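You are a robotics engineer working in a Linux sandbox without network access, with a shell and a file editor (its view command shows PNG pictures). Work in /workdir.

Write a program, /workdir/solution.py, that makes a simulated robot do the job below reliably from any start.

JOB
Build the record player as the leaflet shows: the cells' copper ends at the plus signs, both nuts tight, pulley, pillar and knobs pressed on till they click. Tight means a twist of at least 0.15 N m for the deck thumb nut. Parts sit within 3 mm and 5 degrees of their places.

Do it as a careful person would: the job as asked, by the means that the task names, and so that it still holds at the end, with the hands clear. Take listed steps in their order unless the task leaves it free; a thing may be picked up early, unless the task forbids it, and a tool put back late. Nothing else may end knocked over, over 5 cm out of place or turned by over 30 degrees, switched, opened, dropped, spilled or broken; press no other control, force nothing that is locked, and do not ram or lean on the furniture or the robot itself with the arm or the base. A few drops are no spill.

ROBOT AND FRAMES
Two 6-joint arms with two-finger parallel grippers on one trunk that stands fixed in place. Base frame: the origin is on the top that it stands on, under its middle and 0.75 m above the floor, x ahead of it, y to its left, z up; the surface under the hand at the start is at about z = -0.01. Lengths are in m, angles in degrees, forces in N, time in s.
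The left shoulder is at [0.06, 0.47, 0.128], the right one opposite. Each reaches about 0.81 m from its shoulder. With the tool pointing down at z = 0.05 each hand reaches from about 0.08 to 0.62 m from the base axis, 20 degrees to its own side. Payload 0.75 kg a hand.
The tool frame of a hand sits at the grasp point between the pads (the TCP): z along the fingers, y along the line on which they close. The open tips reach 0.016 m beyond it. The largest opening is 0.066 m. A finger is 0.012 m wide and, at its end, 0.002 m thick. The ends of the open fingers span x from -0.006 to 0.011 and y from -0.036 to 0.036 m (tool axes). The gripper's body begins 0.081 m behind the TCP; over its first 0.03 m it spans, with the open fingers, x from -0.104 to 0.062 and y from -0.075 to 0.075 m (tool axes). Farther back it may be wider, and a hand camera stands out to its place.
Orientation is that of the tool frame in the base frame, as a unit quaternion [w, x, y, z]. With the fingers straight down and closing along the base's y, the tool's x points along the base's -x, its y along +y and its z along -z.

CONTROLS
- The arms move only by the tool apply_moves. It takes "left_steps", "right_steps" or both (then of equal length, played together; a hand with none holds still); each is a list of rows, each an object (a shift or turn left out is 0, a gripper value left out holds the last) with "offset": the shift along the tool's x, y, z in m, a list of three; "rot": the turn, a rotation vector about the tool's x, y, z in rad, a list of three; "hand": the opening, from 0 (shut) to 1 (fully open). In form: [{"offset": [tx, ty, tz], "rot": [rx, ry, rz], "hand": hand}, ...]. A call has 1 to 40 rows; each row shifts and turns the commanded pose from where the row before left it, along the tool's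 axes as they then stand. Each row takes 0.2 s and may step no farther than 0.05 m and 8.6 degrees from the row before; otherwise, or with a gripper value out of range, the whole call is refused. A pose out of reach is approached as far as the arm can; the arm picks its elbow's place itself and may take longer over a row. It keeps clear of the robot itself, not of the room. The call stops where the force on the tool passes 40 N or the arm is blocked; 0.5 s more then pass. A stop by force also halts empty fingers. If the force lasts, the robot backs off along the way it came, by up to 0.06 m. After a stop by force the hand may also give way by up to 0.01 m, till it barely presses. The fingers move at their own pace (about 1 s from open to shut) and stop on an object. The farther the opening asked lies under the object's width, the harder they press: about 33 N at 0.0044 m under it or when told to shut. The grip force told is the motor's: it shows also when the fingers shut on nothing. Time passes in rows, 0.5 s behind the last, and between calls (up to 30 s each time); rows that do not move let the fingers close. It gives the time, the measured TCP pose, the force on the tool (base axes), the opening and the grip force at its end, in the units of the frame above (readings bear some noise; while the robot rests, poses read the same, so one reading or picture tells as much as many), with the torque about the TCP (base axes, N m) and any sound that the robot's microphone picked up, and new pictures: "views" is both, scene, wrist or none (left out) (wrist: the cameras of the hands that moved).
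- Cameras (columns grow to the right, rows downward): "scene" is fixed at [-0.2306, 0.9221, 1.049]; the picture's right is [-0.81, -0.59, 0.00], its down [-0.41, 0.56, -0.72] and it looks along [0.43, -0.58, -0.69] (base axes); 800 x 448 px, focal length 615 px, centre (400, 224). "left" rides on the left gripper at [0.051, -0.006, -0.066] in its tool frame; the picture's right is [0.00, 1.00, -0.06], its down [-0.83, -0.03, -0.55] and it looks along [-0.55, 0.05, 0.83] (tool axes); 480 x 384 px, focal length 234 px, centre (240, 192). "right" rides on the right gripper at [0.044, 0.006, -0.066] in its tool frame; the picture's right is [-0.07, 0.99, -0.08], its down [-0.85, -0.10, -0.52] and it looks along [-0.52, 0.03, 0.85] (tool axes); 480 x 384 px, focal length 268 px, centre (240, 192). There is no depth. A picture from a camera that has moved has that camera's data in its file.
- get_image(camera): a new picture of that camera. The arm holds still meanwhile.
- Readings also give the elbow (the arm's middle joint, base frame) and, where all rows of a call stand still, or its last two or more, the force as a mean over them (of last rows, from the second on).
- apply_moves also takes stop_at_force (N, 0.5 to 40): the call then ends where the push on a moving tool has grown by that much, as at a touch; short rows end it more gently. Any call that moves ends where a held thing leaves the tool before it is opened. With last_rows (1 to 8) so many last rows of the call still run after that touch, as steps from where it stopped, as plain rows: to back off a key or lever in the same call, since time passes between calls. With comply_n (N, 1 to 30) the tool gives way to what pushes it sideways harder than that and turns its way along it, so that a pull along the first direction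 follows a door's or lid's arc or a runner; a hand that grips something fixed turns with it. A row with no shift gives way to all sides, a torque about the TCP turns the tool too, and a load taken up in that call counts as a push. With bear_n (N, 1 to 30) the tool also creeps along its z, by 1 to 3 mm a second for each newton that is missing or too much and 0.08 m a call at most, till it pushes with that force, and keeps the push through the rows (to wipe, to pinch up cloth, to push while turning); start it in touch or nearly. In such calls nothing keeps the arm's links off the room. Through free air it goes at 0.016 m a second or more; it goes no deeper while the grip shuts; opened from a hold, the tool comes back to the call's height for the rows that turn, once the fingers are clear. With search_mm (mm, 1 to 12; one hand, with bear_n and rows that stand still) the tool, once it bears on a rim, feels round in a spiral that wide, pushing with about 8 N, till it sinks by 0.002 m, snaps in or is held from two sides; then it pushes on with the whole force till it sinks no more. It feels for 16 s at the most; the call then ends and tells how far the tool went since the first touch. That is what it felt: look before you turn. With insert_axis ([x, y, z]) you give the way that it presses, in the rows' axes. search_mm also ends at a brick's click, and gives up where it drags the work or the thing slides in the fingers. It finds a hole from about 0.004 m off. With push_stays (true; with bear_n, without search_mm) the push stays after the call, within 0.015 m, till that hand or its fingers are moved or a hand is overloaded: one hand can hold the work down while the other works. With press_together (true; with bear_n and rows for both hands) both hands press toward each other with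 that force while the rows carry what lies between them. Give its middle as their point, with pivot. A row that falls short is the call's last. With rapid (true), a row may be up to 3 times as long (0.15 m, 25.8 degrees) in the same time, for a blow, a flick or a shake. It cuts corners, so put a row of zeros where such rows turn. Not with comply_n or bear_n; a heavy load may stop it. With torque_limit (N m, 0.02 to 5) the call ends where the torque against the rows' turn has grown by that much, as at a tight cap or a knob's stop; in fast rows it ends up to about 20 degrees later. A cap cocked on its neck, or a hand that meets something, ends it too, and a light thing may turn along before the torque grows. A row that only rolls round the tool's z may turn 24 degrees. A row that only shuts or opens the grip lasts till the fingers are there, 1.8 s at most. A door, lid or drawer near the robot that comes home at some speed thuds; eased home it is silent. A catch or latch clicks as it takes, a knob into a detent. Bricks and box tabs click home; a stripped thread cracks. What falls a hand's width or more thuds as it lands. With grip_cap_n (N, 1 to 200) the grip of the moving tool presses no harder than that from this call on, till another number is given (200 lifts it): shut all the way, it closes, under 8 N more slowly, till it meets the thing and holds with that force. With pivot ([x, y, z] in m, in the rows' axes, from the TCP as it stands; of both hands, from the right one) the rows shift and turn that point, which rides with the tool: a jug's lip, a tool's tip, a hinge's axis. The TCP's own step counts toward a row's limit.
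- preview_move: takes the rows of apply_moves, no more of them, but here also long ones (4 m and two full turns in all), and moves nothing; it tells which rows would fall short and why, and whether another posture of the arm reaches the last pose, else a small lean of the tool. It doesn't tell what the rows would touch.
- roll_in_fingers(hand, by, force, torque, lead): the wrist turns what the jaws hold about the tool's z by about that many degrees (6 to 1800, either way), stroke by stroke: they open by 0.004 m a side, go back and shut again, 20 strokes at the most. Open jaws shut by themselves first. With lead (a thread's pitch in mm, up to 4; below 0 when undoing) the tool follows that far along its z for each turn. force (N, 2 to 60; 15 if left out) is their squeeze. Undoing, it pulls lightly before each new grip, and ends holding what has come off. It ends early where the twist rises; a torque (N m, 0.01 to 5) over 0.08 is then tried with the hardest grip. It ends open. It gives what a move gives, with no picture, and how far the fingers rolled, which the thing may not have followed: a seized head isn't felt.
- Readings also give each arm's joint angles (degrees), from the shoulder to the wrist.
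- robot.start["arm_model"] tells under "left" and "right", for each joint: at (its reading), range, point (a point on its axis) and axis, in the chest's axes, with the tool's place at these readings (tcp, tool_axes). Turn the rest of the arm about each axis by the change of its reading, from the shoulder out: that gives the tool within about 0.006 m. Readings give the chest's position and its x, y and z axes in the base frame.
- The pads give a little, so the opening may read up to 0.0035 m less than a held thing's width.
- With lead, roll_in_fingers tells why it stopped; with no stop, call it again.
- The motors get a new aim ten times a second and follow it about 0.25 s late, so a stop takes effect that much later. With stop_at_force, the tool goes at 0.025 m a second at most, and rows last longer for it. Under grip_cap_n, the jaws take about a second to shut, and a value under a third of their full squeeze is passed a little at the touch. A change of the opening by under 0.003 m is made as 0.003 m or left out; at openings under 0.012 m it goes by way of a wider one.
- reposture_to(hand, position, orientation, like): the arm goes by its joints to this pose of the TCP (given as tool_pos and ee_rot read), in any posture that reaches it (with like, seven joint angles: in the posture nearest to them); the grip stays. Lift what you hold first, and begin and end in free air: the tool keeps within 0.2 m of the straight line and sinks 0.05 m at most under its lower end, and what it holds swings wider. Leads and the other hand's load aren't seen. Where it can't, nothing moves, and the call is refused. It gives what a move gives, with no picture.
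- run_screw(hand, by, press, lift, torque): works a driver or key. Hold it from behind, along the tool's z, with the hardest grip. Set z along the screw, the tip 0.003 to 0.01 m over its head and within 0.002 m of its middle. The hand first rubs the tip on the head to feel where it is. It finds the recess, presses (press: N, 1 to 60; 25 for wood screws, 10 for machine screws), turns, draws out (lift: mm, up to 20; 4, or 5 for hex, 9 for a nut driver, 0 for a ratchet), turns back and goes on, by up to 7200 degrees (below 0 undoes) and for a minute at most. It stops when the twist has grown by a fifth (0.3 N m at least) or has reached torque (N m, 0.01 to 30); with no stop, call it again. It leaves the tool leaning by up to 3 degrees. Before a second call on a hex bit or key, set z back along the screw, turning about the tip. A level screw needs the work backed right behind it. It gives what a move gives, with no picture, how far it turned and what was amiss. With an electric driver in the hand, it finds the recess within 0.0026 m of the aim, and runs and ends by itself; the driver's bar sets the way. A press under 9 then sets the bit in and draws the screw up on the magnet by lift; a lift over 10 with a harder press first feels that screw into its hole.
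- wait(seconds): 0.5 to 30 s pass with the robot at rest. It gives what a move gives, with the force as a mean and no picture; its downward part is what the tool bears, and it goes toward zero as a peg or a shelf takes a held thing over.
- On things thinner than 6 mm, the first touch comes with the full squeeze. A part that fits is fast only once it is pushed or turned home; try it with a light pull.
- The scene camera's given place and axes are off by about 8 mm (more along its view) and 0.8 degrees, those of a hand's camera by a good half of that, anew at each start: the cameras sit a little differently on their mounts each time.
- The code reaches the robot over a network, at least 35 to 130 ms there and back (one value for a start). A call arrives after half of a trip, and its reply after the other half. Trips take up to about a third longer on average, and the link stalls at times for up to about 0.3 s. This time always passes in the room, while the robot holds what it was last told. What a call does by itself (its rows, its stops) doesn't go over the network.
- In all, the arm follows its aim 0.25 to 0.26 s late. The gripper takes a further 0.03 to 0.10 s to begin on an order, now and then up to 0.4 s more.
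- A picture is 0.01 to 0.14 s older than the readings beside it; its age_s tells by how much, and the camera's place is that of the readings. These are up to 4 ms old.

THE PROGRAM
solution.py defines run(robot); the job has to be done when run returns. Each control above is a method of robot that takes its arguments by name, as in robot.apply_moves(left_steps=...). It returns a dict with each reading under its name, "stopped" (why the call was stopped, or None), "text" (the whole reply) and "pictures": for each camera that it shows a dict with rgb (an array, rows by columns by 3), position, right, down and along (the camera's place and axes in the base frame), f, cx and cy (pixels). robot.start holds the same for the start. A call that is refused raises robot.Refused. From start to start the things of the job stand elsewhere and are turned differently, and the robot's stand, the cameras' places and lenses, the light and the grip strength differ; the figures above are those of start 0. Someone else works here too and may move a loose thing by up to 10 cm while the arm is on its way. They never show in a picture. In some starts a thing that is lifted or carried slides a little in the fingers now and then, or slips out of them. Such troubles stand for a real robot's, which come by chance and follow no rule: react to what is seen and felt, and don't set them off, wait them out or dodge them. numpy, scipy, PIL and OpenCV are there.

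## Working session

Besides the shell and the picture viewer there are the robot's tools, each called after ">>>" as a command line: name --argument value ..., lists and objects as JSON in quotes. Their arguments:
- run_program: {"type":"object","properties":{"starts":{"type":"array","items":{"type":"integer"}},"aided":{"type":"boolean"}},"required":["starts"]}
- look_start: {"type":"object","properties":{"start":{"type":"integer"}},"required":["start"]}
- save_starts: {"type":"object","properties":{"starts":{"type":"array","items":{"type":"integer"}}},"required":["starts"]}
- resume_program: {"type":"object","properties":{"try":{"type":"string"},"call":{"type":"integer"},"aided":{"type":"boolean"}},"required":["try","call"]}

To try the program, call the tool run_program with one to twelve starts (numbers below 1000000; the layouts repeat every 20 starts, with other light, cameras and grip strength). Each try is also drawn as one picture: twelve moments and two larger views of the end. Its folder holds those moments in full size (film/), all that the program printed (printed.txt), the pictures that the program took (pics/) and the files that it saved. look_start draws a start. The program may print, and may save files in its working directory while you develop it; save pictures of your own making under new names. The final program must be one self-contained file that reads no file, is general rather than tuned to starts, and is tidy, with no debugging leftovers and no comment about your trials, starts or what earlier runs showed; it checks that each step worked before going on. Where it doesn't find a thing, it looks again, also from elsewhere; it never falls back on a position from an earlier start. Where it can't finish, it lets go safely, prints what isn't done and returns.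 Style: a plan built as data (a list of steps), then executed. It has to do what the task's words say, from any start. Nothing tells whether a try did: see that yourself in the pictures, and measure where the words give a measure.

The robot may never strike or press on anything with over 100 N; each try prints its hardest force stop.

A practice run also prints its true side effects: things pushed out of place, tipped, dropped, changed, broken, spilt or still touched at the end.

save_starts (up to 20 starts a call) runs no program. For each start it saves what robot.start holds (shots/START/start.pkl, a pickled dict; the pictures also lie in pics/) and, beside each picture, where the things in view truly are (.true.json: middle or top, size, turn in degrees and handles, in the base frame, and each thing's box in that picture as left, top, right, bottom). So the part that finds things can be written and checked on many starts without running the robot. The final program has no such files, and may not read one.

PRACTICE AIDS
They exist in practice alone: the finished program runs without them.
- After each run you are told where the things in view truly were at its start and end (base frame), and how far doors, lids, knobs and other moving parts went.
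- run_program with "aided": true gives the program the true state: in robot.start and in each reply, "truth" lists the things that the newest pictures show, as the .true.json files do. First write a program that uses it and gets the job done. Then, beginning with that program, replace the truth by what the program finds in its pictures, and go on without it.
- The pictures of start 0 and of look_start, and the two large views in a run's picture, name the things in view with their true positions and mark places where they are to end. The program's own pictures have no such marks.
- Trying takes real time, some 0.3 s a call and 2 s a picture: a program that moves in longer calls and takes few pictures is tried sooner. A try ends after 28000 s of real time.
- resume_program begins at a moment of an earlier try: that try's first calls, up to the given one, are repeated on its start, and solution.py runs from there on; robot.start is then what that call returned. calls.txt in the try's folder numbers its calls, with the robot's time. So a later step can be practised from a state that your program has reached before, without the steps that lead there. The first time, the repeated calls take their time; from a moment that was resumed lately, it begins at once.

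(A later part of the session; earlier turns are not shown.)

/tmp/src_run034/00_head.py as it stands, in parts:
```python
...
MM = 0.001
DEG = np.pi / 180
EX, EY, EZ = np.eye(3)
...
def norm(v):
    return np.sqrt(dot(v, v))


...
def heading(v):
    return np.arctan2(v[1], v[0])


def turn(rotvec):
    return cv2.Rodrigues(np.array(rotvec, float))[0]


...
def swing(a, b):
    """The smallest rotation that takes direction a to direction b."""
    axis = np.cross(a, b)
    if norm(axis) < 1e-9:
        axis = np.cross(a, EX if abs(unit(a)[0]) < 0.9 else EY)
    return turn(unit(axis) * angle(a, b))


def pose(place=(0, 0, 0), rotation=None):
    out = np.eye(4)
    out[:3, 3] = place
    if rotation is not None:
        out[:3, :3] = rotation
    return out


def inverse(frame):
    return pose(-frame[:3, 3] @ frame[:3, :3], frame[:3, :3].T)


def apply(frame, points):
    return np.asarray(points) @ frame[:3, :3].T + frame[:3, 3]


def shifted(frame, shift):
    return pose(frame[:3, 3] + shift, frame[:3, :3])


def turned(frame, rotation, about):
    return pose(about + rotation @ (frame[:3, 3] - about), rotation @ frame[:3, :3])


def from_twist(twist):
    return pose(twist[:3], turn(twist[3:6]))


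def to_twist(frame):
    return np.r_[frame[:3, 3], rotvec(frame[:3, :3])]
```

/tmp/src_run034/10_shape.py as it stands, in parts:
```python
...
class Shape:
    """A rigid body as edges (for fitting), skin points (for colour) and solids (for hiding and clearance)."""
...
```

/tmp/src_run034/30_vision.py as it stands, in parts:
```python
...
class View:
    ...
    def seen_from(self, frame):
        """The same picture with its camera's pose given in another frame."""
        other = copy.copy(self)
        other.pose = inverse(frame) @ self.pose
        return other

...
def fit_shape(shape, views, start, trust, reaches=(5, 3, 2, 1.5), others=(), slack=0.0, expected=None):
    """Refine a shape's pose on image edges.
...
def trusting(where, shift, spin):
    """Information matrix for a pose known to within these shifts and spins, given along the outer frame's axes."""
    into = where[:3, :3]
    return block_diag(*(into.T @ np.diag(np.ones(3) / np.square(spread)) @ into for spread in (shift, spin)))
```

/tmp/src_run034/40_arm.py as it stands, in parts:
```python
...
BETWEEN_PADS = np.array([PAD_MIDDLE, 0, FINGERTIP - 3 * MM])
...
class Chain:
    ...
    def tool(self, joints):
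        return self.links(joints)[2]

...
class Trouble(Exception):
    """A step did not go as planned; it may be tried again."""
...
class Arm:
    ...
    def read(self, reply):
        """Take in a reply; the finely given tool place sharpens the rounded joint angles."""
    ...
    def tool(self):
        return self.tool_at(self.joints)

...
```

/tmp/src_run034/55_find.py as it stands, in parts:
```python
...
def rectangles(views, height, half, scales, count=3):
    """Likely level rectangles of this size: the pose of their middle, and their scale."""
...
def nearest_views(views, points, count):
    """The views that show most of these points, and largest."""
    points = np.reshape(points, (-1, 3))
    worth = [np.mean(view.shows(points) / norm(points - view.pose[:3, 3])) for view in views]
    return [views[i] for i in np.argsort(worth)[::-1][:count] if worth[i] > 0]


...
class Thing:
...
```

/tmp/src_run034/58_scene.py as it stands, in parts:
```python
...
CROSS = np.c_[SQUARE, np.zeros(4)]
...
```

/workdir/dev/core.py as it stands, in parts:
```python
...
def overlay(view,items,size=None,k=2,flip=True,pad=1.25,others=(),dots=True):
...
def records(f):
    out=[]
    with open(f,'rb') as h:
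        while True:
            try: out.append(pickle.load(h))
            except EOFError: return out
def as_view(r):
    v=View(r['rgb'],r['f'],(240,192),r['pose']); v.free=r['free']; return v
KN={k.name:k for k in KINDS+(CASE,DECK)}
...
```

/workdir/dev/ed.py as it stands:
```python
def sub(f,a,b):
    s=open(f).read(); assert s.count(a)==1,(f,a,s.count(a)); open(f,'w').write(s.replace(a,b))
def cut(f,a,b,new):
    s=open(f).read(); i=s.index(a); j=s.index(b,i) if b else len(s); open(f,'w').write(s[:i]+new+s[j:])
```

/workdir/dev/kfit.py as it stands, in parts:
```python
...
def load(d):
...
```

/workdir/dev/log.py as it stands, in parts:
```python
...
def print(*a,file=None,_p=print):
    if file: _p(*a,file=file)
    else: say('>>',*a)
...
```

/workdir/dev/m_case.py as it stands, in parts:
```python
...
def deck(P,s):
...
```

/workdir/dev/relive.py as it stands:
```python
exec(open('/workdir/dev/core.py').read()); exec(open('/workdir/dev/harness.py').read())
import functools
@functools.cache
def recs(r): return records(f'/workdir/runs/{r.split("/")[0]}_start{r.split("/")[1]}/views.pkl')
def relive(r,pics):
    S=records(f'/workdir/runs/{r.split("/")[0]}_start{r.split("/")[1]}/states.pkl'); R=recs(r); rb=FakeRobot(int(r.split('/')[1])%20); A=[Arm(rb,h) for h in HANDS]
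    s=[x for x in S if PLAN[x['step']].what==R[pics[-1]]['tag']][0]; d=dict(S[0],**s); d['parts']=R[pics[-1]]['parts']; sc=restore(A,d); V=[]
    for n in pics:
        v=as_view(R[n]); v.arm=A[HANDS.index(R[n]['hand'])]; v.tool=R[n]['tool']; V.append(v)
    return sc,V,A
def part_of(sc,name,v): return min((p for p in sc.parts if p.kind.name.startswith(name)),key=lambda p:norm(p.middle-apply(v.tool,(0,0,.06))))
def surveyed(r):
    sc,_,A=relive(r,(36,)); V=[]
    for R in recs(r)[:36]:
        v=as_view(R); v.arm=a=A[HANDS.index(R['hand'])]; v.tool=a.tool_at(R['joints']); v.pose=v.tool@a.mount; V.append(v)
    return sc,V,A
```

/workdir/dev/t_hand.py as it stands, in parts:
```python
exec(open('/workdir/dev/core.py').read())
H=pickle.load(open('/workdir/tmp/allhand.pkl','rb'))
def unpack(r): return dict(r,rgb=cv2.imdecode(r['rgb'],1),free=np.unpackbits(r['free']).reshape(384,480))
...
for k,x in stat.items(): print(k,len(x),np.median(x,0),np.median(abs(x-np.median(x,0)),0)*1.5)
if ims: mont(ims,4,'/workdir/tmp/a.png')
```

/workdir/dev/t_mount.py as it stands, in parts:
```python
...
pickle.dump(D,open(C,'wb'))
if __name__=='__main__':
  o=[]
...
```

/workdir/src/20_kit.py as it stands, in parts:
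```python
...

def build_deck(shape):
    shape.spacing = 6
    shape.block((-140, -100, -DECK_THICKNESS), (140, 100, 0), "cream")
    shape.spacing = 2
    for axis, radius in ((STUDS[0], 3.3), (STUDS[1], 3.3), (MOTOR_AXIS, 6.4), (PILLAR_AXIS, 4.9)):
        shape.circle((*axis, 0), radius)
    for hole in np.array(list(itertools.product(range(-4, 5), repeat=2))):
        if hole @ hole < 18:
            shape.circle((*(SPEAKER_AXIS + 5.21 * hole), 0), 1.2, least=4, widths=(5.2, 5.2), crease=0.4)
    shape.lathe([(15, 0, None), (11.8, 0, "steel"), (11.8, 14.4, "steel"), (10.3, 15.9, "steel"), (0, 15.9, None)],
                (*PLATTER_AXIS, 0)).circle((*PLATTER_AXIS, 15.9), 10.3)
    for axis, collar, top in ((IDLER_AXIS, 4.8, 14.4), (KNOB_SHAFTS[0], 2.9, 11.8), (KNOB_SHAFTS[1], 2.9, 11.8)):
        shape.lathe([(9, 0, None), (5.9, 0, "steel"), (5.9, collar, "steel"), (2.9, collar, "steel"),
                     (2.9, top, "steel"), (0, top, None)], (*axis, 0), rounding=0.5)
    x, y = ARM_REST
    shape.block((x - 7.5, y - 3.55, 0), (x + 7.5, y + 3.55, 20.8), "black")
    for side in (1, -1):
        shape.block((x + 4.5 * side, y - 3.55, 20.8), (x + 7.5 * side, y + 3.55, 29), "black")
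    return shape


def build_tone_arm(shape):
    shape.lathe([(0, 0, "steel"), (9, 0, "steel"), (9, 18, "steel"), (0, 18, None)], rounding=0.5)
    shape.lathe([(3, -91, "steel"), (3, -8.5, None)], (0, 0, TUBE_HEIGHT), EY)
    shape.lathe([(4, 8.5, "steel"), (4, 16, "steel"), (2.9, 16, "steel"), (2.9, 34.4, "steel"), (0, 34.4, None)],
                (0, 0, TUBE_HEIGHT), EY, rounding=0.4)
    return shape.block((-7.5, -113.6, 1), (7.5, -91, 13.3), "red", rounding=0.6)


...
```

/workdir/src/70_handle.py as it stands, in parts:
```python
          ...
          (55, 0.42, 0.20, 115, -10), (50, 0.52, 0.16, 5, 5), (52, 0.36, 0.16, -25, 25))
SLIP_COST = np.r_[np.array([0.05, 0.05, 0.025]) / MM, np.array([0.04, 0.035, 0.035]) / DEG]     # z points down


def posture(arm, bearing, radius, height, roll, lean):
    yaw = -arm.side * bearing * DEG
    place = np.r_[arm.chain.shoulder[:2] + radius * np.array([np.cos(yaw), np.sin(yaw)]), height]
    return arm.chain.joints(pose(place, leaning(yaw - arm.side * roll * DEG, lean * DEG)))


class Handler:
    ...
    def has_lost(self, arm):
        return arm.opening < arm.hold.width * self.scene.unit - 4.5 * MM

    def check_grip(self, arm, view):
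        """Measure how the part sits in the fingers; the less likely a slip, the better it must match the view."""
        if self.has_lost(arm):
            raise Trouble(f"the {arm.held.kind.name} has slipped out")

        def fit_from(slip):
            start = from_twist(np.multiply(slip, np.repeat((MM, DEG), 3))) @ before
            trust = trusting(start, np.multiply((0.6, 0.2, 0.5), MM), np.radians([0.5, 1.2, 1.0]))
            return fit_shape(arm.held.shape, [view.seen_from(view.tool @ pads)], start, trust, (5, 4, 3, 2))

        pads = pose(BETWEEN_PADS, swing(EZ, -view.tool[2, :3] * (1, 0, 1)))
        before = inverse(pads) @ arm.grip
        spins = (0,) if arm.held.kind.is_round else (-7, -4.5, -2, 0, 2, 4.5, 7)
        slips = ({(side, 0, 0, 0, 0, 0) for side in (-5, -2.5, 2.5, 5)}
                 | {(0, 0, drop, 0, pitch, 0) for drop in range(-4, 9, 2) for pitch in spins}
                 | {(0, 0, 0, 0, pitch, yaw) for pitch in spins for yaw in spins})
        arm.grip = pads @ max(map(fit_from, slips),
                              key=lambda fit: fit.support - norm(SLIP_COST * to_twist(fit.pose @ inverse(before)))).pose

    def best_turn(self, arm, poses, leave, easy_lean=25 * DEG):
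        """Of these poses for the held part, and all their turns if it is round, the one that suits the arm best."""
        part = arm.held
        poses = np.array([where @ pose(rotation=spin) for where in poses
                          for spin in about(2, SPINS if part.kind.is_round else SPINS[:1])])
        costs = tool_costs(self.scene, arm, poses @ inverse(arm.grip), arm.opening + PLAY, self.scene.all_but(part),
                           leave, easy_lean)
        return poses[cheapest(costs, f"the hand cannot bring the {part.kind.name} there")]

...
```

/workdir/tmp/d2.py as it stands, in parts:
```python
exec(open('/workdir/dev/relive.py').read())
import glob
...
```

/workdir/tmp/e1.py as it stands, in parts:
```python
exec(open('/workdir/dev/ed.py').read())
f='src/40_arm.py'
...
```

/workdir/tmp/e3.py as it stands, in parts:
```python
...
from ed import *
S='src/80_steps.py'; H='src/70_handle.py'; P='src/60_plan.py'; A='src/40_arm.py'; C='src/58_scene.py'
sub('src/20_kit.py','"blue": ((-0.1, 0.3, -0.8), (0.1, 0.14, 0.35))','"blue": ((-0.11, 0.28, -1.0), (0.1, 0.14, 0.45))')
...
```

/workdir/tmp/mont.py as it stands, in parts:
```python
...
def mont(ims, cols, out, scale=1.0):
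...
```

```bash
cd /workdir && python3 - <<'E'
exec(open('dev/ed.py').read())
cut('src/70_handle.py','    def check_grip(','    def best_turn(','''    def check_grip(self, arm, view):
        """Measure how the part sits in the fingers; the less likely a slip, the better it must match the view."""
        def fit_from(side, drop, pitch, yaw):
            start = from_twist(np.r_[side * MM, 0, drop * MM, 0, pitch * DEG, yaw * DEG]) @ before
            trust = trusting(start, np.multiply((0.08, 0.2, 1.5) if drop else (1, 0.2, 0.2), MM),
                             np.radians([0.5, 1, 1 if yaw else 0.5]))
            fit = fit_shape(arm.held.shape, views, start, trust, (5, 4, 3, 2))
            slip = to_twist(fit.pose @ inverse(before))
            return fit.support - np.minimum((slip / SLIP_SCALE) ** 2, SLIP_DOUBT).sum(), fit.pose

        if self.has_lost(arm):
            raise Trouble(f"the {arm.held.kind.name} has slipped out")
        pads = pose(BETWEEN_PADS, swing(EZ, -view.tool[2, :3] * (1, 0, 1)))     # its z points the way things fall
        views, before = [view.seen_from(view.tool @ pads)], inverse(pads) @ arm.grip
        spins = (0,) if arm.held.kind.is_round else (-7, -4.5, -3, -1.5, 0, 1.5, 3, 4.5, 7)
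        slips = ([(side, 0, 0, 0) for side in (-5, -2.5, 2.5, 5)]
                 + [(0, drop, pitch, 0) for drop in (2, 3.5, 5, 7) for pitch in spins]
                 + [(0, 0, pitch, yaw) for pitch in spins for yaw in spins])
        arm.grip = pads @ max(itertools.starmap(fit_from, slips), key=lambda option: option[0])[1]

''')
cut('src/70_handle.py','SLIP_COST','\n\ndef posture','''SLIP_SCALE = np.repeat((4.5 * MM, 12 * DEG), 3)
SLIP_DOUBT = (0.15, 0.15, 0.05, 0.3, 0.3, 0.3)      # the most support that each kind of slip must gain to be believed
''')
E
time python3 dev/t_hand.py
```

```text
029/40:46 motor | -0.3 0.0  p1.8 y0.0  0.73 | -0.4 0.2  p1.8 y0.0  0.75
029/40:138 idler | -2.5 -0.1  p-0.4 y-0.0  0.80 | -2.5 -0.1  p-0.4 y0.0  0.79
029/45:117 nut | -0.0 3.6  p0.1 y0.0  0.63
029/45:166 platter | -0.0 3.7  p0.1 y-0.0  0.65 | -0.2 3.7  p0.1 y-0.0  0.63
029/45:180 counter | -1.6 -0.1  p-0.1 y0.1  0.93 | -1.6 -0.1  p-0.1 y0.1  0.81
029/47:46 motor | -0.1 -0.0  p1.5 y-0.0  0.79 | 0.1 -0.1  p2.0 y-0.0  0.72
029/47:120 pillar | -0.1 1.9  p0.3 y-0.0  0.52 | -0.3 2.0  p-0.4 y0.0  0.58
029/47:125 pulley | -0.0 1.3  p0.2 y-0.0  0.81 | -0.1 1.4  p0.4 y-0.0  0.87
029/48:165 tone ar | -0.1 -0.2  p2.1 y2.6  0.48 | 0.0 -0.4  p2.1 y2.6  0.49
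029/50:172 tone ar | -0.1 -0.5  p1.9 y0.3  0.53 | -0.1 -0.6  p1.6 y-0.0  0.50
029/53:139 knob | -0.1 -1.5  p0.2 y-0.0  0.73 | -0.1 -1.4  p-0.1 y-0.0  0.70
029/53:158 tone ar | -0.1 0.0  p1.9 y-0.4  0.55 | -0.1 -0.2  p1.4 y-0.6  0.56
029/55:73 deck | 0.5 1.4  p2.4 y0.4  0.55 | 0.4 1.9  p-0.6 y-0.9  0.66
029/55:128 knob | 0.0 1.7  p-0.1 y0.0  0.91 | 0.0 1.7  p-0.2 y0.0  0.83
029/55:152 tone ar | -0.5 -0.0  p1.8 y-1.5  0.48 | -0.4 -0.1  p0.4 y-1.0  0.51
029/57:46 motor | -0.3 0.1  p1.6 y0.0  0.74 | -0.3 -0.0  p1.8 y0.0  0.77
029/57:73 deck | 0.4 -0.1  p-2.6 y-0.3  0.80 | 0.5 -0.2  p-1.6 y-0.2  0.75
029/58:88 nut | 0.1 1.5  p-0.6 y-0.0  0.58
029/58:166 platter | 0.1 1.6  p-0.5 y0.0  0.53 | 0.0 5.9  p-0.3 y-0.0  0.54
033/63:46 motor | -0.0 -0.1  p1.6 y-0.0  0.71 | 0.1 -0.2  p1.9 y-0.0  0.71
033/64:57 motor | -0.1 0.1  p1.9 y-0.0  0.70 | -0.1 -0.0  p1.9 y-0.0  0.70
033/64:170 tone ar | -0.2 -0.0  p1.2 y0.5  0.32 | -0.2 -0.0  p0.8 y1.3  0.44
033/69:84 deck | -0.3 5.3  p-1.2 y0.9  0.46 | -0.1 4.8  p-3.3 y-1.9  0.76
033/69:148 knob | -0.0 1.7  p0.2 y-0.0  0.95 | -0.1 1.7  p0.2 y0.0  0.97
033/71:46 motor | -0.4 1.3  p1.2 y-0.0  0.70 | -0.3 1.3  p1.5 y-0.0  0.75
033/71:63 cell | 0.1 2.7  p-1.1 y0.4  0.77 | 0.3 2.6  p-1.3 y0.5  0.71
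033/71:73 deck | 0.0 -0.1  p-0.1 y-0.0  0.62 | 0.1 3.2  p-1.1 y0.1  0.68
033/71:98 nut | 0.0 1.3  p-0.1 y-0.0  0.62
033/71:120 pillar | -0.4 0.0  p1.2 y-0.0  0.58 | -0.3 0.0  p2.4 y-0.0  0.59
033/71:226 counter | 0.0 2.6  p0.4 y0.0  0.83 | 0.2 2.6  p0.6 y0.1  0.59
033/71:231 counter | 0.6 -0.0  p0.4 y-0.0  0.81 | 0.6 1.8  p0.8 y-0.0  0.71
033/75:158 tone ar | -0.3 0.0  p-1.3 y-0.7  0.33 | -0.0 -0.0  p-3.0 y0.3  0.43
033/76:125 pillar | -0.0 0.3  p-0.1 y0.1  0.29
033/77:46 motor | -0.2 -0.0  p1.8 y-0.0  0.77 | -0.2 -0.1  p1.9 y-0.0  0.73
033/78:82 cell | -0.0 2.8  p-0.1 y-0.0  0.86 | 0.2 2.7  p0.3 y-0.1  0.80
033/78:92 deck | 0.3 3.6  p-0.3 y0.1  0.78 | 0.4 3.6  p-0.2 y0.2  0.78
033/78:150 knob | 1.5 0.1  p-0.0 y-0.0  0.71
033/78:177 platter | 0.2 2.6  p-0.7 y0.0  0.58 | 0.1 2.6  p-0.7 y-0.0  0.53
033/79:104 nut | 0.0 2.6  p-0.1 y-0.0  0.62
033/79:165 platter | 0.1 1.6  p-0.4 y-0.0  0.55 | 0.1 1.6  p-0.4 y-0.0  0.58
033/79:179 counter | -0.0 2.3  p-0.8 y-0.1  0.85
034/60:46 motor | -0.3 -0.1  p2.3 y0.0  0.68 | -0.2 -0.2  p2.5 y0.0  0.64
034/60:73 deck | -0.2 3.8  p-2.1 y0.7  0.60 | 0.3 3.7  p-7.9 y0.1  0.63
034/62:46 motor | -0.4 3.4  p1.0 y0.0  0.70 | -0.4 3.5  p0.9 y-0.0  0.73
034/62:154 tone ar | -0.7 0.2  p3.7 y2.3  0.53 | -0.7 0.2  p3.7 y2.3  0.52
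034/67:46 motor | -0.2 -0.0  p2.4 y0.0  0.63 | -0.7 0.4  p3.6 y0.0  0.62
034/68:190 tone ar | 0.2 -0.0  p3.1 y-2.4  0.48 | 0.2 -0.0  p3.2 y-2.3  0.49
034/70:73 deck | 0.4 4.2  p-2.5 y-0.4  0.50 | 0.4 4.3  p-2.7 y-0.4  0.57
034/72:146 knob | 1.6 -0.1  p0.6 y-0.0  0.82 | 1.8 -0.1  p0.9 y-0.0  0.88
034/73:46 motor | -0.3 2.3  p1.0 y-0.0  0.80 | -0.3 2.2  p1.5 y-0.0  0.78
034/73:97 nut | -0.0 2.0  p0.2 y0.0  0.71
034/73:123 pulley | 0.0 1.7  p-0.0 y0.0  0.82 | 0.1 1.6  p0.0 y0.0  0.90
034/73:152 tone ar | 0.3 0.0  p0.6 y1.6  0.60 | 0.2 0.0  p0.8 y2.6  0.64
034/74:136 pillar | -0.0 1.1  p0.1 y0.0  0.52 | -0.1 4.1  p0.3 y-0.0  0.51
034/74:170 tone ar | -0.8 -0.0  p2.5 y1.0  0.45 | -0.7 -0.0  p2.5 y1.2  0.45
speaker 31 [-0.16 -0.08  0.27 -0.06 -0.3  -0.    0.67] [0.27 0.29 0.12 0.26 0.55 0.   0.07]
motor 29 [-0.2  -0.07 -0.02 -0.04  1.47 -0.    0.74] [0.27 0.39 0.18 0.34 0.35 0.01 0.04]
cell 60 [ 0.11  0.09 -0.03  0.   -0.26  0.03  0.8 ] [0.21 0.19 0.36 0.   0.26 0.45 0.07]
deck 29 [ 0.25  0.12 -0.07 -0.03 -0.06 -0.05  0.73] [0.34 0.15 0.4  0.18 0.28 0.21 0.12]
nut 84 [ 0.01  0.02  0.1  -0.   -0.21 -0.    0.62] [0.14 0.14 0.22 0.07 0.35 0.   0.06]
pillar 30 [-0.17 -0.12  0.08 -0.14  0.55 -0.    0.61] [0.27 0.23 0.2  0.22 0.67 0.   0.09]
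pulley 29 [ 0.07 -0.02 -0.01  0.    0.05 -0.    0.87] [0.18 0.21 0.06 0.16 0.26 0.   0.07]
knob 62 [-0.01 -0.07 -0.04 -0.06 -0.05 -0.    0.67] [0.21 0.25 0.26 0.18 0.21 0.   0.11]
idler 29 [ 0.05 -0.03  0.05 -0.04 -0.19 -0.    0.83] [0.13 0.27 0.12 0.07 0.32 0.   0.03]
platter 28 [ 0.04 -0.09  0.22 -0.01 -0.25  0.    0.63] [0.27 0.18 0.26 0.31 0.31 0.   0.07]
tone arm 29 [-0.   -0.04 -0.04  0.    0.05  0.29  0.52] [0.27 0.21 0.07 0.23 0.57 0.75 0.04]
counterweight 41 [ 0.07 -0.04 -0.05  0.    0.16  0.    0.8 ] [0.18 0.19 0.22 0.   0.39 0.09 0.1 ]
real	2m24.392s
user	2m21.846s
sys	0m1.031s
```

```bash
cd /workdir && python3 - <<'E'
exec(open('dev/ed.py').read())
sub('src/70_handle.py','12 * DEG), 3)','9 * DEG), 3)')
sub('src/70_handle.py','0.3, 0.3, 0.3)      # the most support that each kind of slip must gain to be believed','0.25, 0.25, 0.25)   # the most support that a slip must gain to be believed')
E
cat > tmp/d9.py <<'E'
exec(open('/workdir/dev/core.py').read())
new=build_deck; src=open('/tmp/src_run034/20_kit.py').read(); exec(src[src.index('def build_deck'):src.index('def build_tone_arm')]); old=build_deck
H=pickle.load(open('tmp/allhand.pkl','rb')); D=[];ims=[]
def unpack(r): return dict(r,rgb=cv2.imdecode(r['rgb'],1),free=np.unpackbits(r['free']).reshape(384,480))
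rng=np.random.default_rng(0)
for r in H:
    if r['k'] or r['held'] in ('speaker','motor','cell','deck','platter'): continue
    T=r['parts'][1][1]
    if norm(T[:2,3]-r['tool'][:2,3])>.17: continue
    r=unpack(r); v=as_view(r); s=r['unit']/MM
    others=[Thing(KN[n],KN[n].build(Shape(s)),p) for n,p in r['parts'][2:] if norm(p[:3,3]-T[:3,3])<.17]+[Thing(None,KN[r['held']].build(Shape(s)),r['tool']@r['grip'])]
    o=[]; e=np.r_[rng.normal(size=2)*1.2*MM,0]
    for b in (old,new):
      for S in (T,shifted(T,e)):
        f=fit_shape(b(Shape(s)),[v],S,trusting(T,1.5*MM,np.radians([.02,.02,.3])),(7,5,3,2),others); o.append(np.r_[apply(f.pose@inverse(T)-np.eye(4),r['tool'][:3,3])/MM,f.support])
    D.append(o)
    if norm((o[0]-o[2])[:2])>.8 or o[2][3]<.3: print(r['name'],r['held'],o[0],o[2]); ims.append(cv2.putText(overlay(v,[(new(Shape(s)),fit_shape(b(Shape(s)),[v],T,trusting(T,1.5*MM,np.radians([.02,.02,.3])),(7,5,3,2),others).pose)],k=1.25,others=others),r['name'],(3,14),0,.5,(0,255,255)))
D=np.array(D); print(len(D),np.median(D[:,:,3],0),np.median(abs(D[:,0]-D[:,2]),0),[(norm((D[:,i]-D[:,i+1])[:,:2])>.7).sum() for i in (0,2)], np.sqrt((D[:,:,:3]**2).mean(0)))
mont(ims[:9],3,'tmp/a.png')
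E
python3 tmp/d9.py
```

```text
029/58:126 pillar [-0.34 -0.35  0.21  0.7 ] [ 0.72  0.26 -0.28  0.84]
262 [0.7  0.7  0.75 0.74] [0.03 0.03 0.08 0.02] [np.int64(26), np.int64(23)] [[0.49 0.51 0.49]
 [0.57 0.67 0.52]
 [0.48 0.49 0.46]
 [0.54 0.64 0.51]]
```

```bash
cd /workdir && python3 dev/show.py 4 360 034/60:87 034/60:88:- 034/60:90:- 034/60:91:- 034/60:92:- 034/60:93:- 034/60:94:- 034/60:100:-  034/60:80 034/60:84 034/60:85 034/60:86 && echo ok
```

```text
ok
```

View /workdir/tmp/a.png

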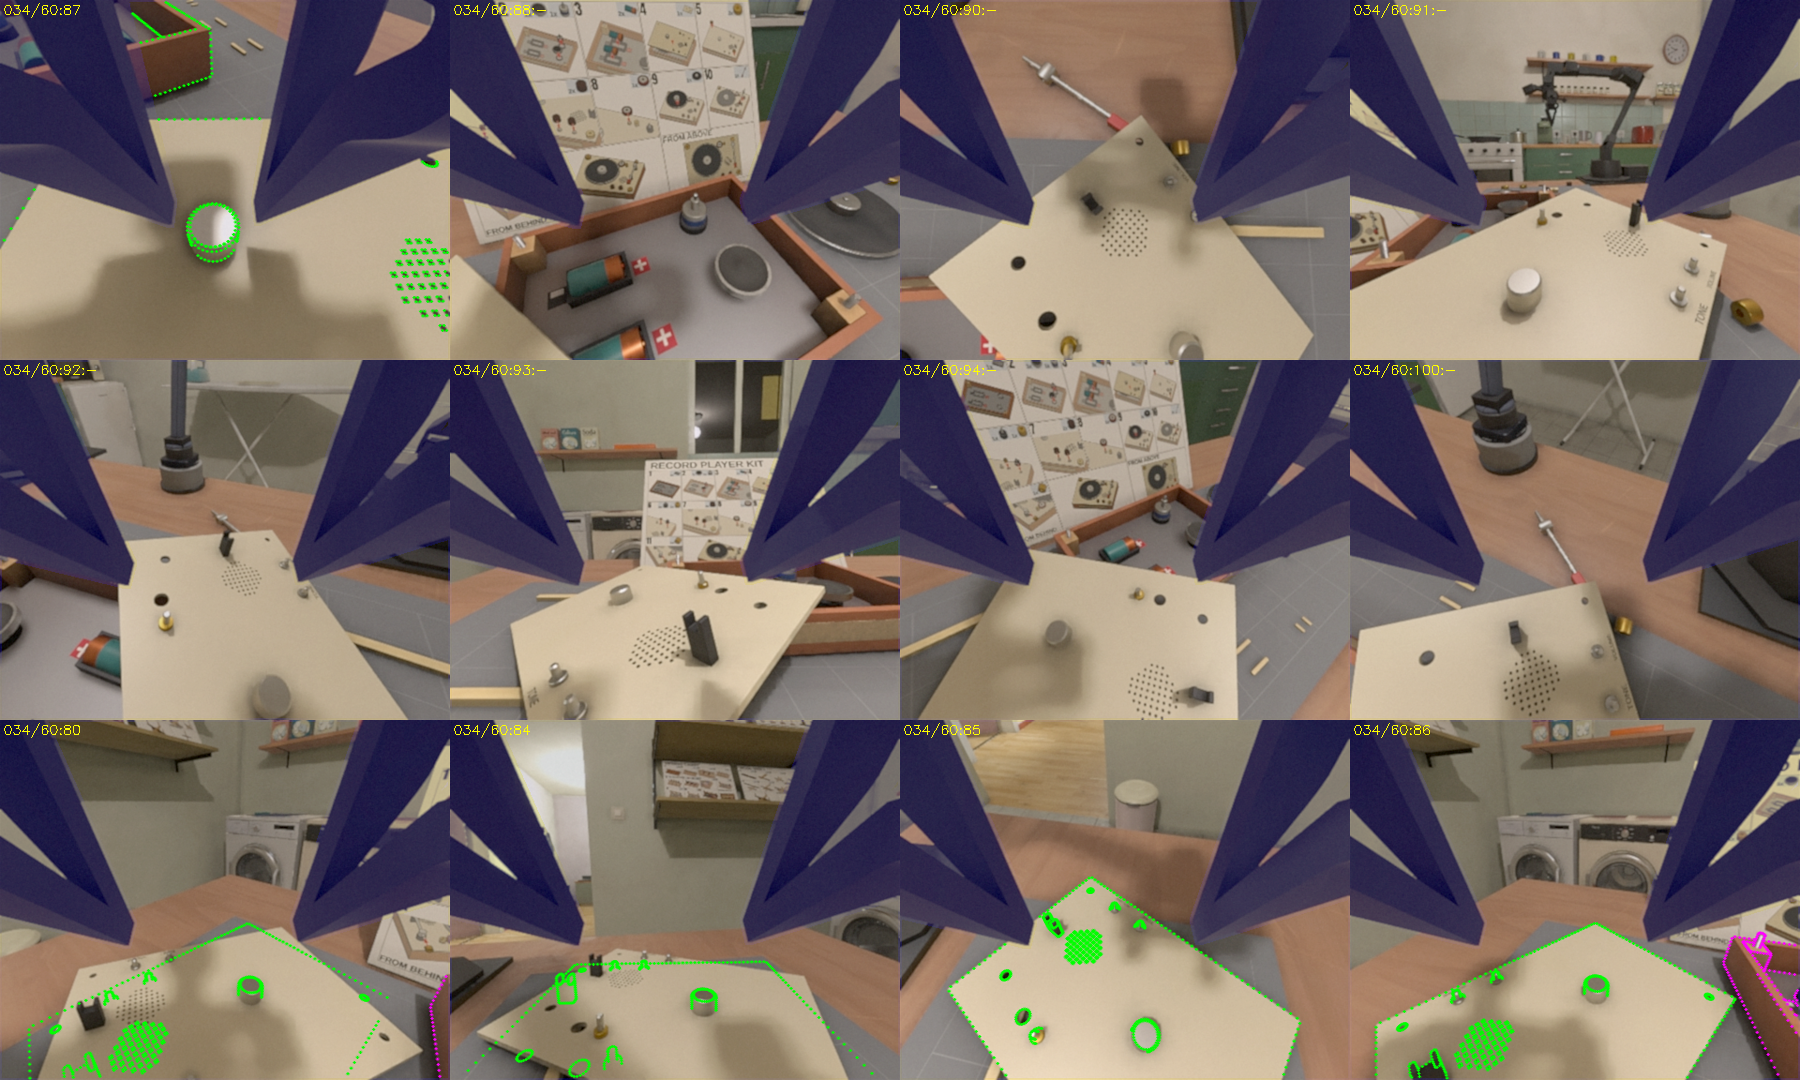

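```bash
cd /workdir && cat > tmp/e1.py <<'E'
exec(open('/workdir/dev/relive.py').read())
def fallen(shape,views,floor,unit_):
    found=[]
    for h in (12,30,48):
        for (outline,_),yaw in itertools.product(rectangles(views,floor+h*unit_,(140,100),(unit_/MM,),2),(0,np.pi)):
            near=nearest_views(views,apply(outline,shape.edges[::10,:3]),8)
            for tip in np.r_[CROSS*8*DEG,[(0,0,0)]]:
                where=outline@pose(rotation=turn(yaw*EZ)@turn(tip))
                fit=fit_shape(shape,near,where,trusting(where,.02,.15),(30,20,14,10,7,5,3,2),slack=.5*MM)
                found.append((fit.support,fit.pose))
    return sorted(found,key=lambda f:-f[0])
if __name__=='__main__':
  for pics in (range(90,94),range(90,130)):
    sc,V,A=relive('034/60',list(pics)); t=time.time(); F=fallen(sc.deck.shape,V,sc.board.pose[2,3],sc.unit)
    print([round(f[0],2) for f in F[:12]],F[0][1][:3,3]*1000,F[0][1][:3,2],heading(F[0][1][:3,0])/DEG,time.time()-t)
  rng=np.random.default_rng(1)
  for r in '033/61 033/63 033/64 033/69 033/71 033/75 034/62 034/65 034/67 034/68'.split():
    sc,V,A=surveyed(r); recs.cache_clear(); a=rng.uniform(0,6.3); tilt=rng.uniform(8,22); M=shifted(turned(np.eye(4),turn(tilt*DEG*np.array([np.cos(a),np.sin(a),0])),sc.deck.pose[:3,3]),rng.uniform(10,35)*MM*EZ)
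    V=[v.seen_from(inverse(M)) for v in V]; F=fallen(sc.deck.shape,V,sc.board.pose[2,3],sc.unit)
    print(r,'%.0f'%tilt,np.array([f[0] for f in F[:8]]),to_twist(inverse(M@sc.deck.pose)@F[0][1])/np.repeat((MM,DEG),3))
E
python3 tmp/e1.py
```

```text
[np.float64(0.2), np.float64(0.19), np.float64(0.18), np.float64(0.18), np.float64(0.18), np.float64(0.17), np.float64(0.17), np.float64(0.16), np.float64(0.16), np.float64(0.16), np.float64(0.16), np.float64(0.16)] [389.91  71.76  55.42] [-0.06 -0.03  1.  ] 12.194645623893951 8.201122522354126
[np.float64(0.77), np.float64(0.77), np.float64(0.77), np.float64(0.77), np.float64(0.77), np.float64(0.77), np.float64(0.77), np.float64(0.77), np.float64(0.77), np.float64(0.77), np.float64(0.33), np.float64(0.33)] [361.54 252.6   42.08] [-0.01  0.23  0.97] -141.4902219724467 22.161717653274536Traceback (most recent call last):
  File "/workdir/tmp/e1.py", line 18, in <module>
    sc,V,A=surveyed(r); recs.cache_clear(); a=rng.uniform(0,6.3); tilt=rng.uniform(8,22); M=shifted(turned(np.eye(4),turn(tilt*DEG*np.array([np.cos(a),np.sin(a),0])),sc.deck.pose[:3,3]),rng.uniform(10,35)*MM*EZ)
           ~~~~~~~~^^^
  File "<string>", line 13, in surveyed
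  File "<string>", line 7, in relive
IndexError: list index out of range
```

```bash
cd /workdir && sed -i "s/sc,_,A=relive(r,(36,))/sc,_,A=relive(r,(next(n for n,R in enumerate(recs(r)) if R['tag']),))/" dev/relive.py && sed -i "s/if PLAN\[x\['step'\]\].what==R\[pics\[-1\]\]\['tag'\]\]\[0\]/if PLAN[x['step']].what[:9]==R[pics[-1]]['tag'][:9]][0]/" dev/relive.py && sed -i 's/for pics in (range(90,94),range(90,130)):/for pics in ():/' tmp/e1.py && python3 tmp/e1.py
```

```text
Traceback (most recent call last):
  File "/workdir/tmp/e1.py", line 18, in <module>
    sc,V,A=surveyed(r); recs.cache_clear(); a=rng.uniform(0,6.3); tilt=rng.uniform(8,22); M=shifted(turned(np.eye(4),turn(tilt*DEG*np.array([np.cos(a),np.sin(a),0])),sc.deck.pose[:3,3]),rng.uniform(10,35)*MM*EZ)
           ~~~~~~~~^^^
  File "<string>", line 13, in surveyed
  File "<string>", line 7, in relive
IndexError: list index out of range
```

```bash
cd /workdir && ls -la runs/033_start61 runs/033_start63 runs/034_start62 | head -50; python3 - <<'E'
exec(open('/workdir/dev/relive.py').read())
print([x['step'] for x in records('runs/033_start61/states.pkl')], [r['tag'] for r in recs('033/61')][30:50])
E
```

```text
runs/033_start61:
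total 136216
drwxr-xr-x   4 agent agent      4096 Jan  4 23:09 .
drwxr-xr-x 150 agent agent      4096 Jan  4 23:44 ..
-rw-r--r--   1 agent agent     27504 Jan  1  1970 calls.txt
drwxr-xr-x   2 agent agent      4096 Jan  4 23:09 film
-rw-r--r--   1 agent agent   1476973 Jan  1  1970 film.png
-rw-r--r--   1 agent agent    720622 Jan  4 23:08 moves.pkl
-rw-r--r--   1 agent agent     38853 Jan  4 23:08 out.txt
drwxr-xr-x   2 agent agent     20480 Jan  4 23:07 pics
-rw-r--r--   1 agent agent         0 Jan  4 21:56 printed.txt
-rw-r--r--   1 agent agent    127740 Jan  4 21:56 solution.py
-rw-r--r--   1 agent agent   1869243 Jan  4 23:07 states.pkl
-rw-r--r--   1 agent agent 135159312 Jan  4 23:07 views.pkl

runs/033_start63:
total 144748
drwxr-xr-x   4 agent agent      4096 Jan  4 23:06 .
drwxr-xr-x 150 agent agent      4096 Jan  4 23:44 ..
-rw-r--r--   1 agent agent     27193 Jan  1  1970 calls.txt
drwxr-xr-x   2 agent agent      4096 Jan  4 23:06 film
-rw-r--r--   1 agent agent   1331639 Jan  1  1970 film.png
-rw-r--r--   1 agent agent    719713 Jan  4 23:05 moves.pkl
-rw-r--r--   1 agent agent     38534 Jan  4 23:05 out.txt
drwxr-xr-x   2 agent agent     20480 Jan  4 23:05 pics
-rw-r--r--   1 agent agent         0 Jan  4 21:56 printed.txt
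-rw-r--r--   1 agent agent    127740 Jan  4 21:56 solution.py
-rw-r--r--   1 agent agent   1861620 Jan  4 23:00 states.pkl
-rw-r--r--   1 agent agent 144049904 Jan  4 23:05 views.pkl

runs/034_start62:
total 125444
drwxr-xr-x   4 agent agent      4096 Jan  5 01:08 .
drwxr-xr-x 150 agent agent      4096 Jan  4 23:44 ..
-rw-r--r--   1 agent agent     32892 Jan  1  1970 calls.txt
drwxr-xr-x   2 agent agent      4096 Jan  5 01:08 film
-rw-r--r--   1 agent agent   1482521 Jan  1  1970 film.png
-rw-r--r--   1 agent agent    841506 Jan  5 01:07 moves.pkl
-rw-r--r--   1 agent agent     54393 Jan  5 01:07 out.txt
drwxr-xr-x   2 agent agent     16384 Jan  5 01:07 pics
-rw-r--r--   1 agent agent         0 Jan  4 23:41 printed.txt
-rw-r--r--   1 agent agent    128439 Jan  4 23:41 solution.py
-rw-r--r--   1 agent agent   1866375 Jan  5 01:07 states.pkl
-rw-r--r--   1 agent agent 123987144 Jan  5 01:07 views.pkl
[0, 1, 2, 3, 4, 5, 6, 7, 8, 9, 10, 11, 12, 13, 14, 15] ['', '', '', '', '', '', 'speaker in its ring', 'speaker in its ring', 'speaker in its ring', 'speaker in its ring', 'speaker in its ring', 'speaker in its ring', 'speaker in its ring', 'motor in its ring', 'motor in its ring', 'motor in its ring', 'motor in its ring', 'motor in its ring', 'motor in its ring', 'motor in its ring']
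```

```bash
cd /workdir && df -h . | tail -1; sed -i "s/PLAN\[x\['step'\]\]/PLAN[min(x['step'],14)]/" dev/relive.py && python3 tmp/e1.py
```

```text
/dev/vda        252G   15G   68G  18% /
033/61 21 [0.81 0.81 0.81 0.81 0.81 0.8  0.8  0.8 ] [-0.01 -0.07 -0.33 -0.    0.07  0.  ]
033/63 12 [0.8 0.8 0.8 0.8 0.8 0.8 0.8 0.8] [-0.03 -0.07  0.02  0.01  0.03 -0.04]
033/64 14 [0.83 0.83 0.83 0.83 0.83 0.83 0.83 0.83] [ 0.12 -0.19  0.34 -0.03  0.09 -0.01]
033/69 19 [0.81 0.81 0.81 0.81 0.81 0.81 0.81 0.81] [-0.06 -0.07 -0.19  0.09  0.02 -0.03]
033/71 19 [0.79 0.79 0.79 0.79 0.79 0.79 0.79 0.79] [-0.02 -0.02  0.13  0.1   0.05  0.01]
033/75 10 [0.8 0.8 0.8 0.8 0.8 0.8 0.8 0.8] [ 0.19 -0.14  0.08 -0.03  0.13 -0.02]
034/62 12 [0.78 0.78 0.78 0.78 0.78 0.78 0.78 0.78] [ 0.15  0.02  0.15  0.02  0.03 -0.03]
034/65 15 [0.78 0.78 0.78 0.78 0.78 0.76 0.76 0.76] [ 0.1  -0.11  0.2   0.07  0.1  -0.01]
034/67 18 [0.8 0.8 0.8 0.8 0.8 0.8 0.8 0.8] [ 0.22 -0.21  0.05  0.11  0.19 -0.02]
034/68 10 [0.81 0.81 0.81 0.81 0.81 0.81 0.81 0.81] [-0.08 -0.01 -0.55  0.08 -0.02  0.  ]
```

```bash
cd /workdir && grep -H "^>>.*\(left the tool\|slipped\)" runs/0{2,3}*/out.txt | sed 's/; the commanded.*//; s/runs.//; s/.out.txt:>>//' | cut -c1-130; ls -d runs/0{2,3}*/out.txt | wc -l; sed -i 's/for tip in np.r_\[CROSS\*8\*DEG,\[(0,0,0)\]\]/for tip in [(0,0,0)]/; s/for pics in ():/for pics in (range(90,130),):/' tmp/e1.py; python3 tmp/e1.py | cut -c1-200
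```

```text
021_start0 second nut tight: stopped in row 4 (left hand): the held thing left the tool
021_start10 second nut tight: stopped in row 21 (left hand): the held thing left the tool
021_start13 speaker in its ring: stopped in row 11 (right hand): the held thing left the tool
021_start13 first nut tight: stopped in row 33 (right hand): the held thing left the tool
021_start13 second nut tight: stopped in row 17 (left hand): the held thing left the tool
021_start13 second nut tight: stopped in row 16 (left hand): the held thing left the tool
021_start13 second nut tight: stopped in row 17 (left hand): the held thing left the tool
021_start17 motor in its ring: stopped in row 6 (right hand): the held thing left the tool
021_start18 first nut tight: stopped in row 19 (left hand): the held thing left the tool
021_start19 second nut tight: stopped in row 31 (left hand): the held thing left the tool
021_start19 second nut tight: stopped in row 20 (left hand): the held thing left the tool
021_start19 second nut tight: stopped in row 40 (left hand): the held thing left the tool
021_start19 second nut tight: stopped in row 18 (left hand): the held thing left the tool
021_start7 second nut tight: stopped in row 30 (left hand): the held thing left the tool
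021_start8 second nut tight: stopped in row 29 (left hand): the held thing left the tool
021_start8 second nut tight: stopped in row 22 (left hand): the held thing left the tool
021_start8 second nut tight: stopped in row 21 (left hand): the held thing left the tool
021_start8 second nut tight: stopped in row 23 (left hand): the held thing left the tool
021_start8 second nut tight: stopped in row 21 (left hand): the held thing left the tool
025_start31 second nut tight: stopped in row 6 (right hand): the held thing left the tool
029_start45 motor in its ring: stopped in row 8 (right hand): the held thing left the tool
029_start47 first cell, copper end at the plus sign: stopped in row 8 (left hand): the held thing left the tool
033_start69 motor in its ring: stopped in row 11 (right hand): the held thing left the tool
034_start60 deck over the studs: stopped in row 17 (left hand): the held thing left the tool
034_start65 first nut tight: stopped in row 3 (right hand): the held thing left the tool
034_start68 motor in its ring: stopped in row 6 (right hand): the held thing left the tool
034_start74 speaker in its ring: stopped in row 6 (right hand): the held thing left the tool
75
[np.float64(0.77), np.float64(0.77), np.float64(0.33), np.float64(0.33), np.float64(0.19), np.float64(0.19), np.float64(0.18), np.float64(0.18), np.float64(0.17), np.float64(0.17), np.float64(0.16), n
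033/61 21 [0.81 0.8  0.8  0.36 0.36 0.35 0.16 0.15] [-0.01 -0.07 -0.33 -0.    0.07  0.  ]
033/63 12 [0.8  0.8  0.78 0.37 0.37 0.36 0.17 0.17] [-0.03 -0.07  0.03  0.01  0.02 -0.04]
033/64 14 [0.83 0.83 0.83 0.5  0.5  0.48 0.24 0.21] [ 0.12 -0.19  0.34 -0.03  0.09 -0.01]
033/69 19 [0.81 0.81 0.81 0.38 0.38 0.37 0.17 0.15] [-0.06 -0.07 -0.19  0.09  0.02 -0.03]
033/71 19 [0.79 0.79 0.79 0.36 0.36 0.36 0.2  0.19] [-0.02 -0.02  0.13  0.1   0.05  0.01]
033/75 10 [0.8  0.8  0.77 0.35 0.35 0.35 0.23 0.22] [ 0.19 -0.14  0.08 -0.03  0.13 -0.02]
034/62 12 [0.78 0.78 0.77 0.37 0.32 0.32 0.26 0.25] [ 0.15  0.02  0.15  0.02  0.03 -0.03]
034/65 15 [0.78 0.76 0.4  0.38 0.38 0.25 0.24 0.21] [ 0.1  -0.11  0.2   0.07  0.1  -0.01]
034/67 18 [0.8  0.8  0.77 0.32 0.32 0.32 0.14 0.13] [ 0.22 -0.21  0.05  0.11  0.19 -0.02]
034/68 10 [0.81 0.81 0.32 0.32 0.28 0.22 0.22 0.22] [-0.08 -0.01 -0.55  0.08 -0.02  0.  ]
```

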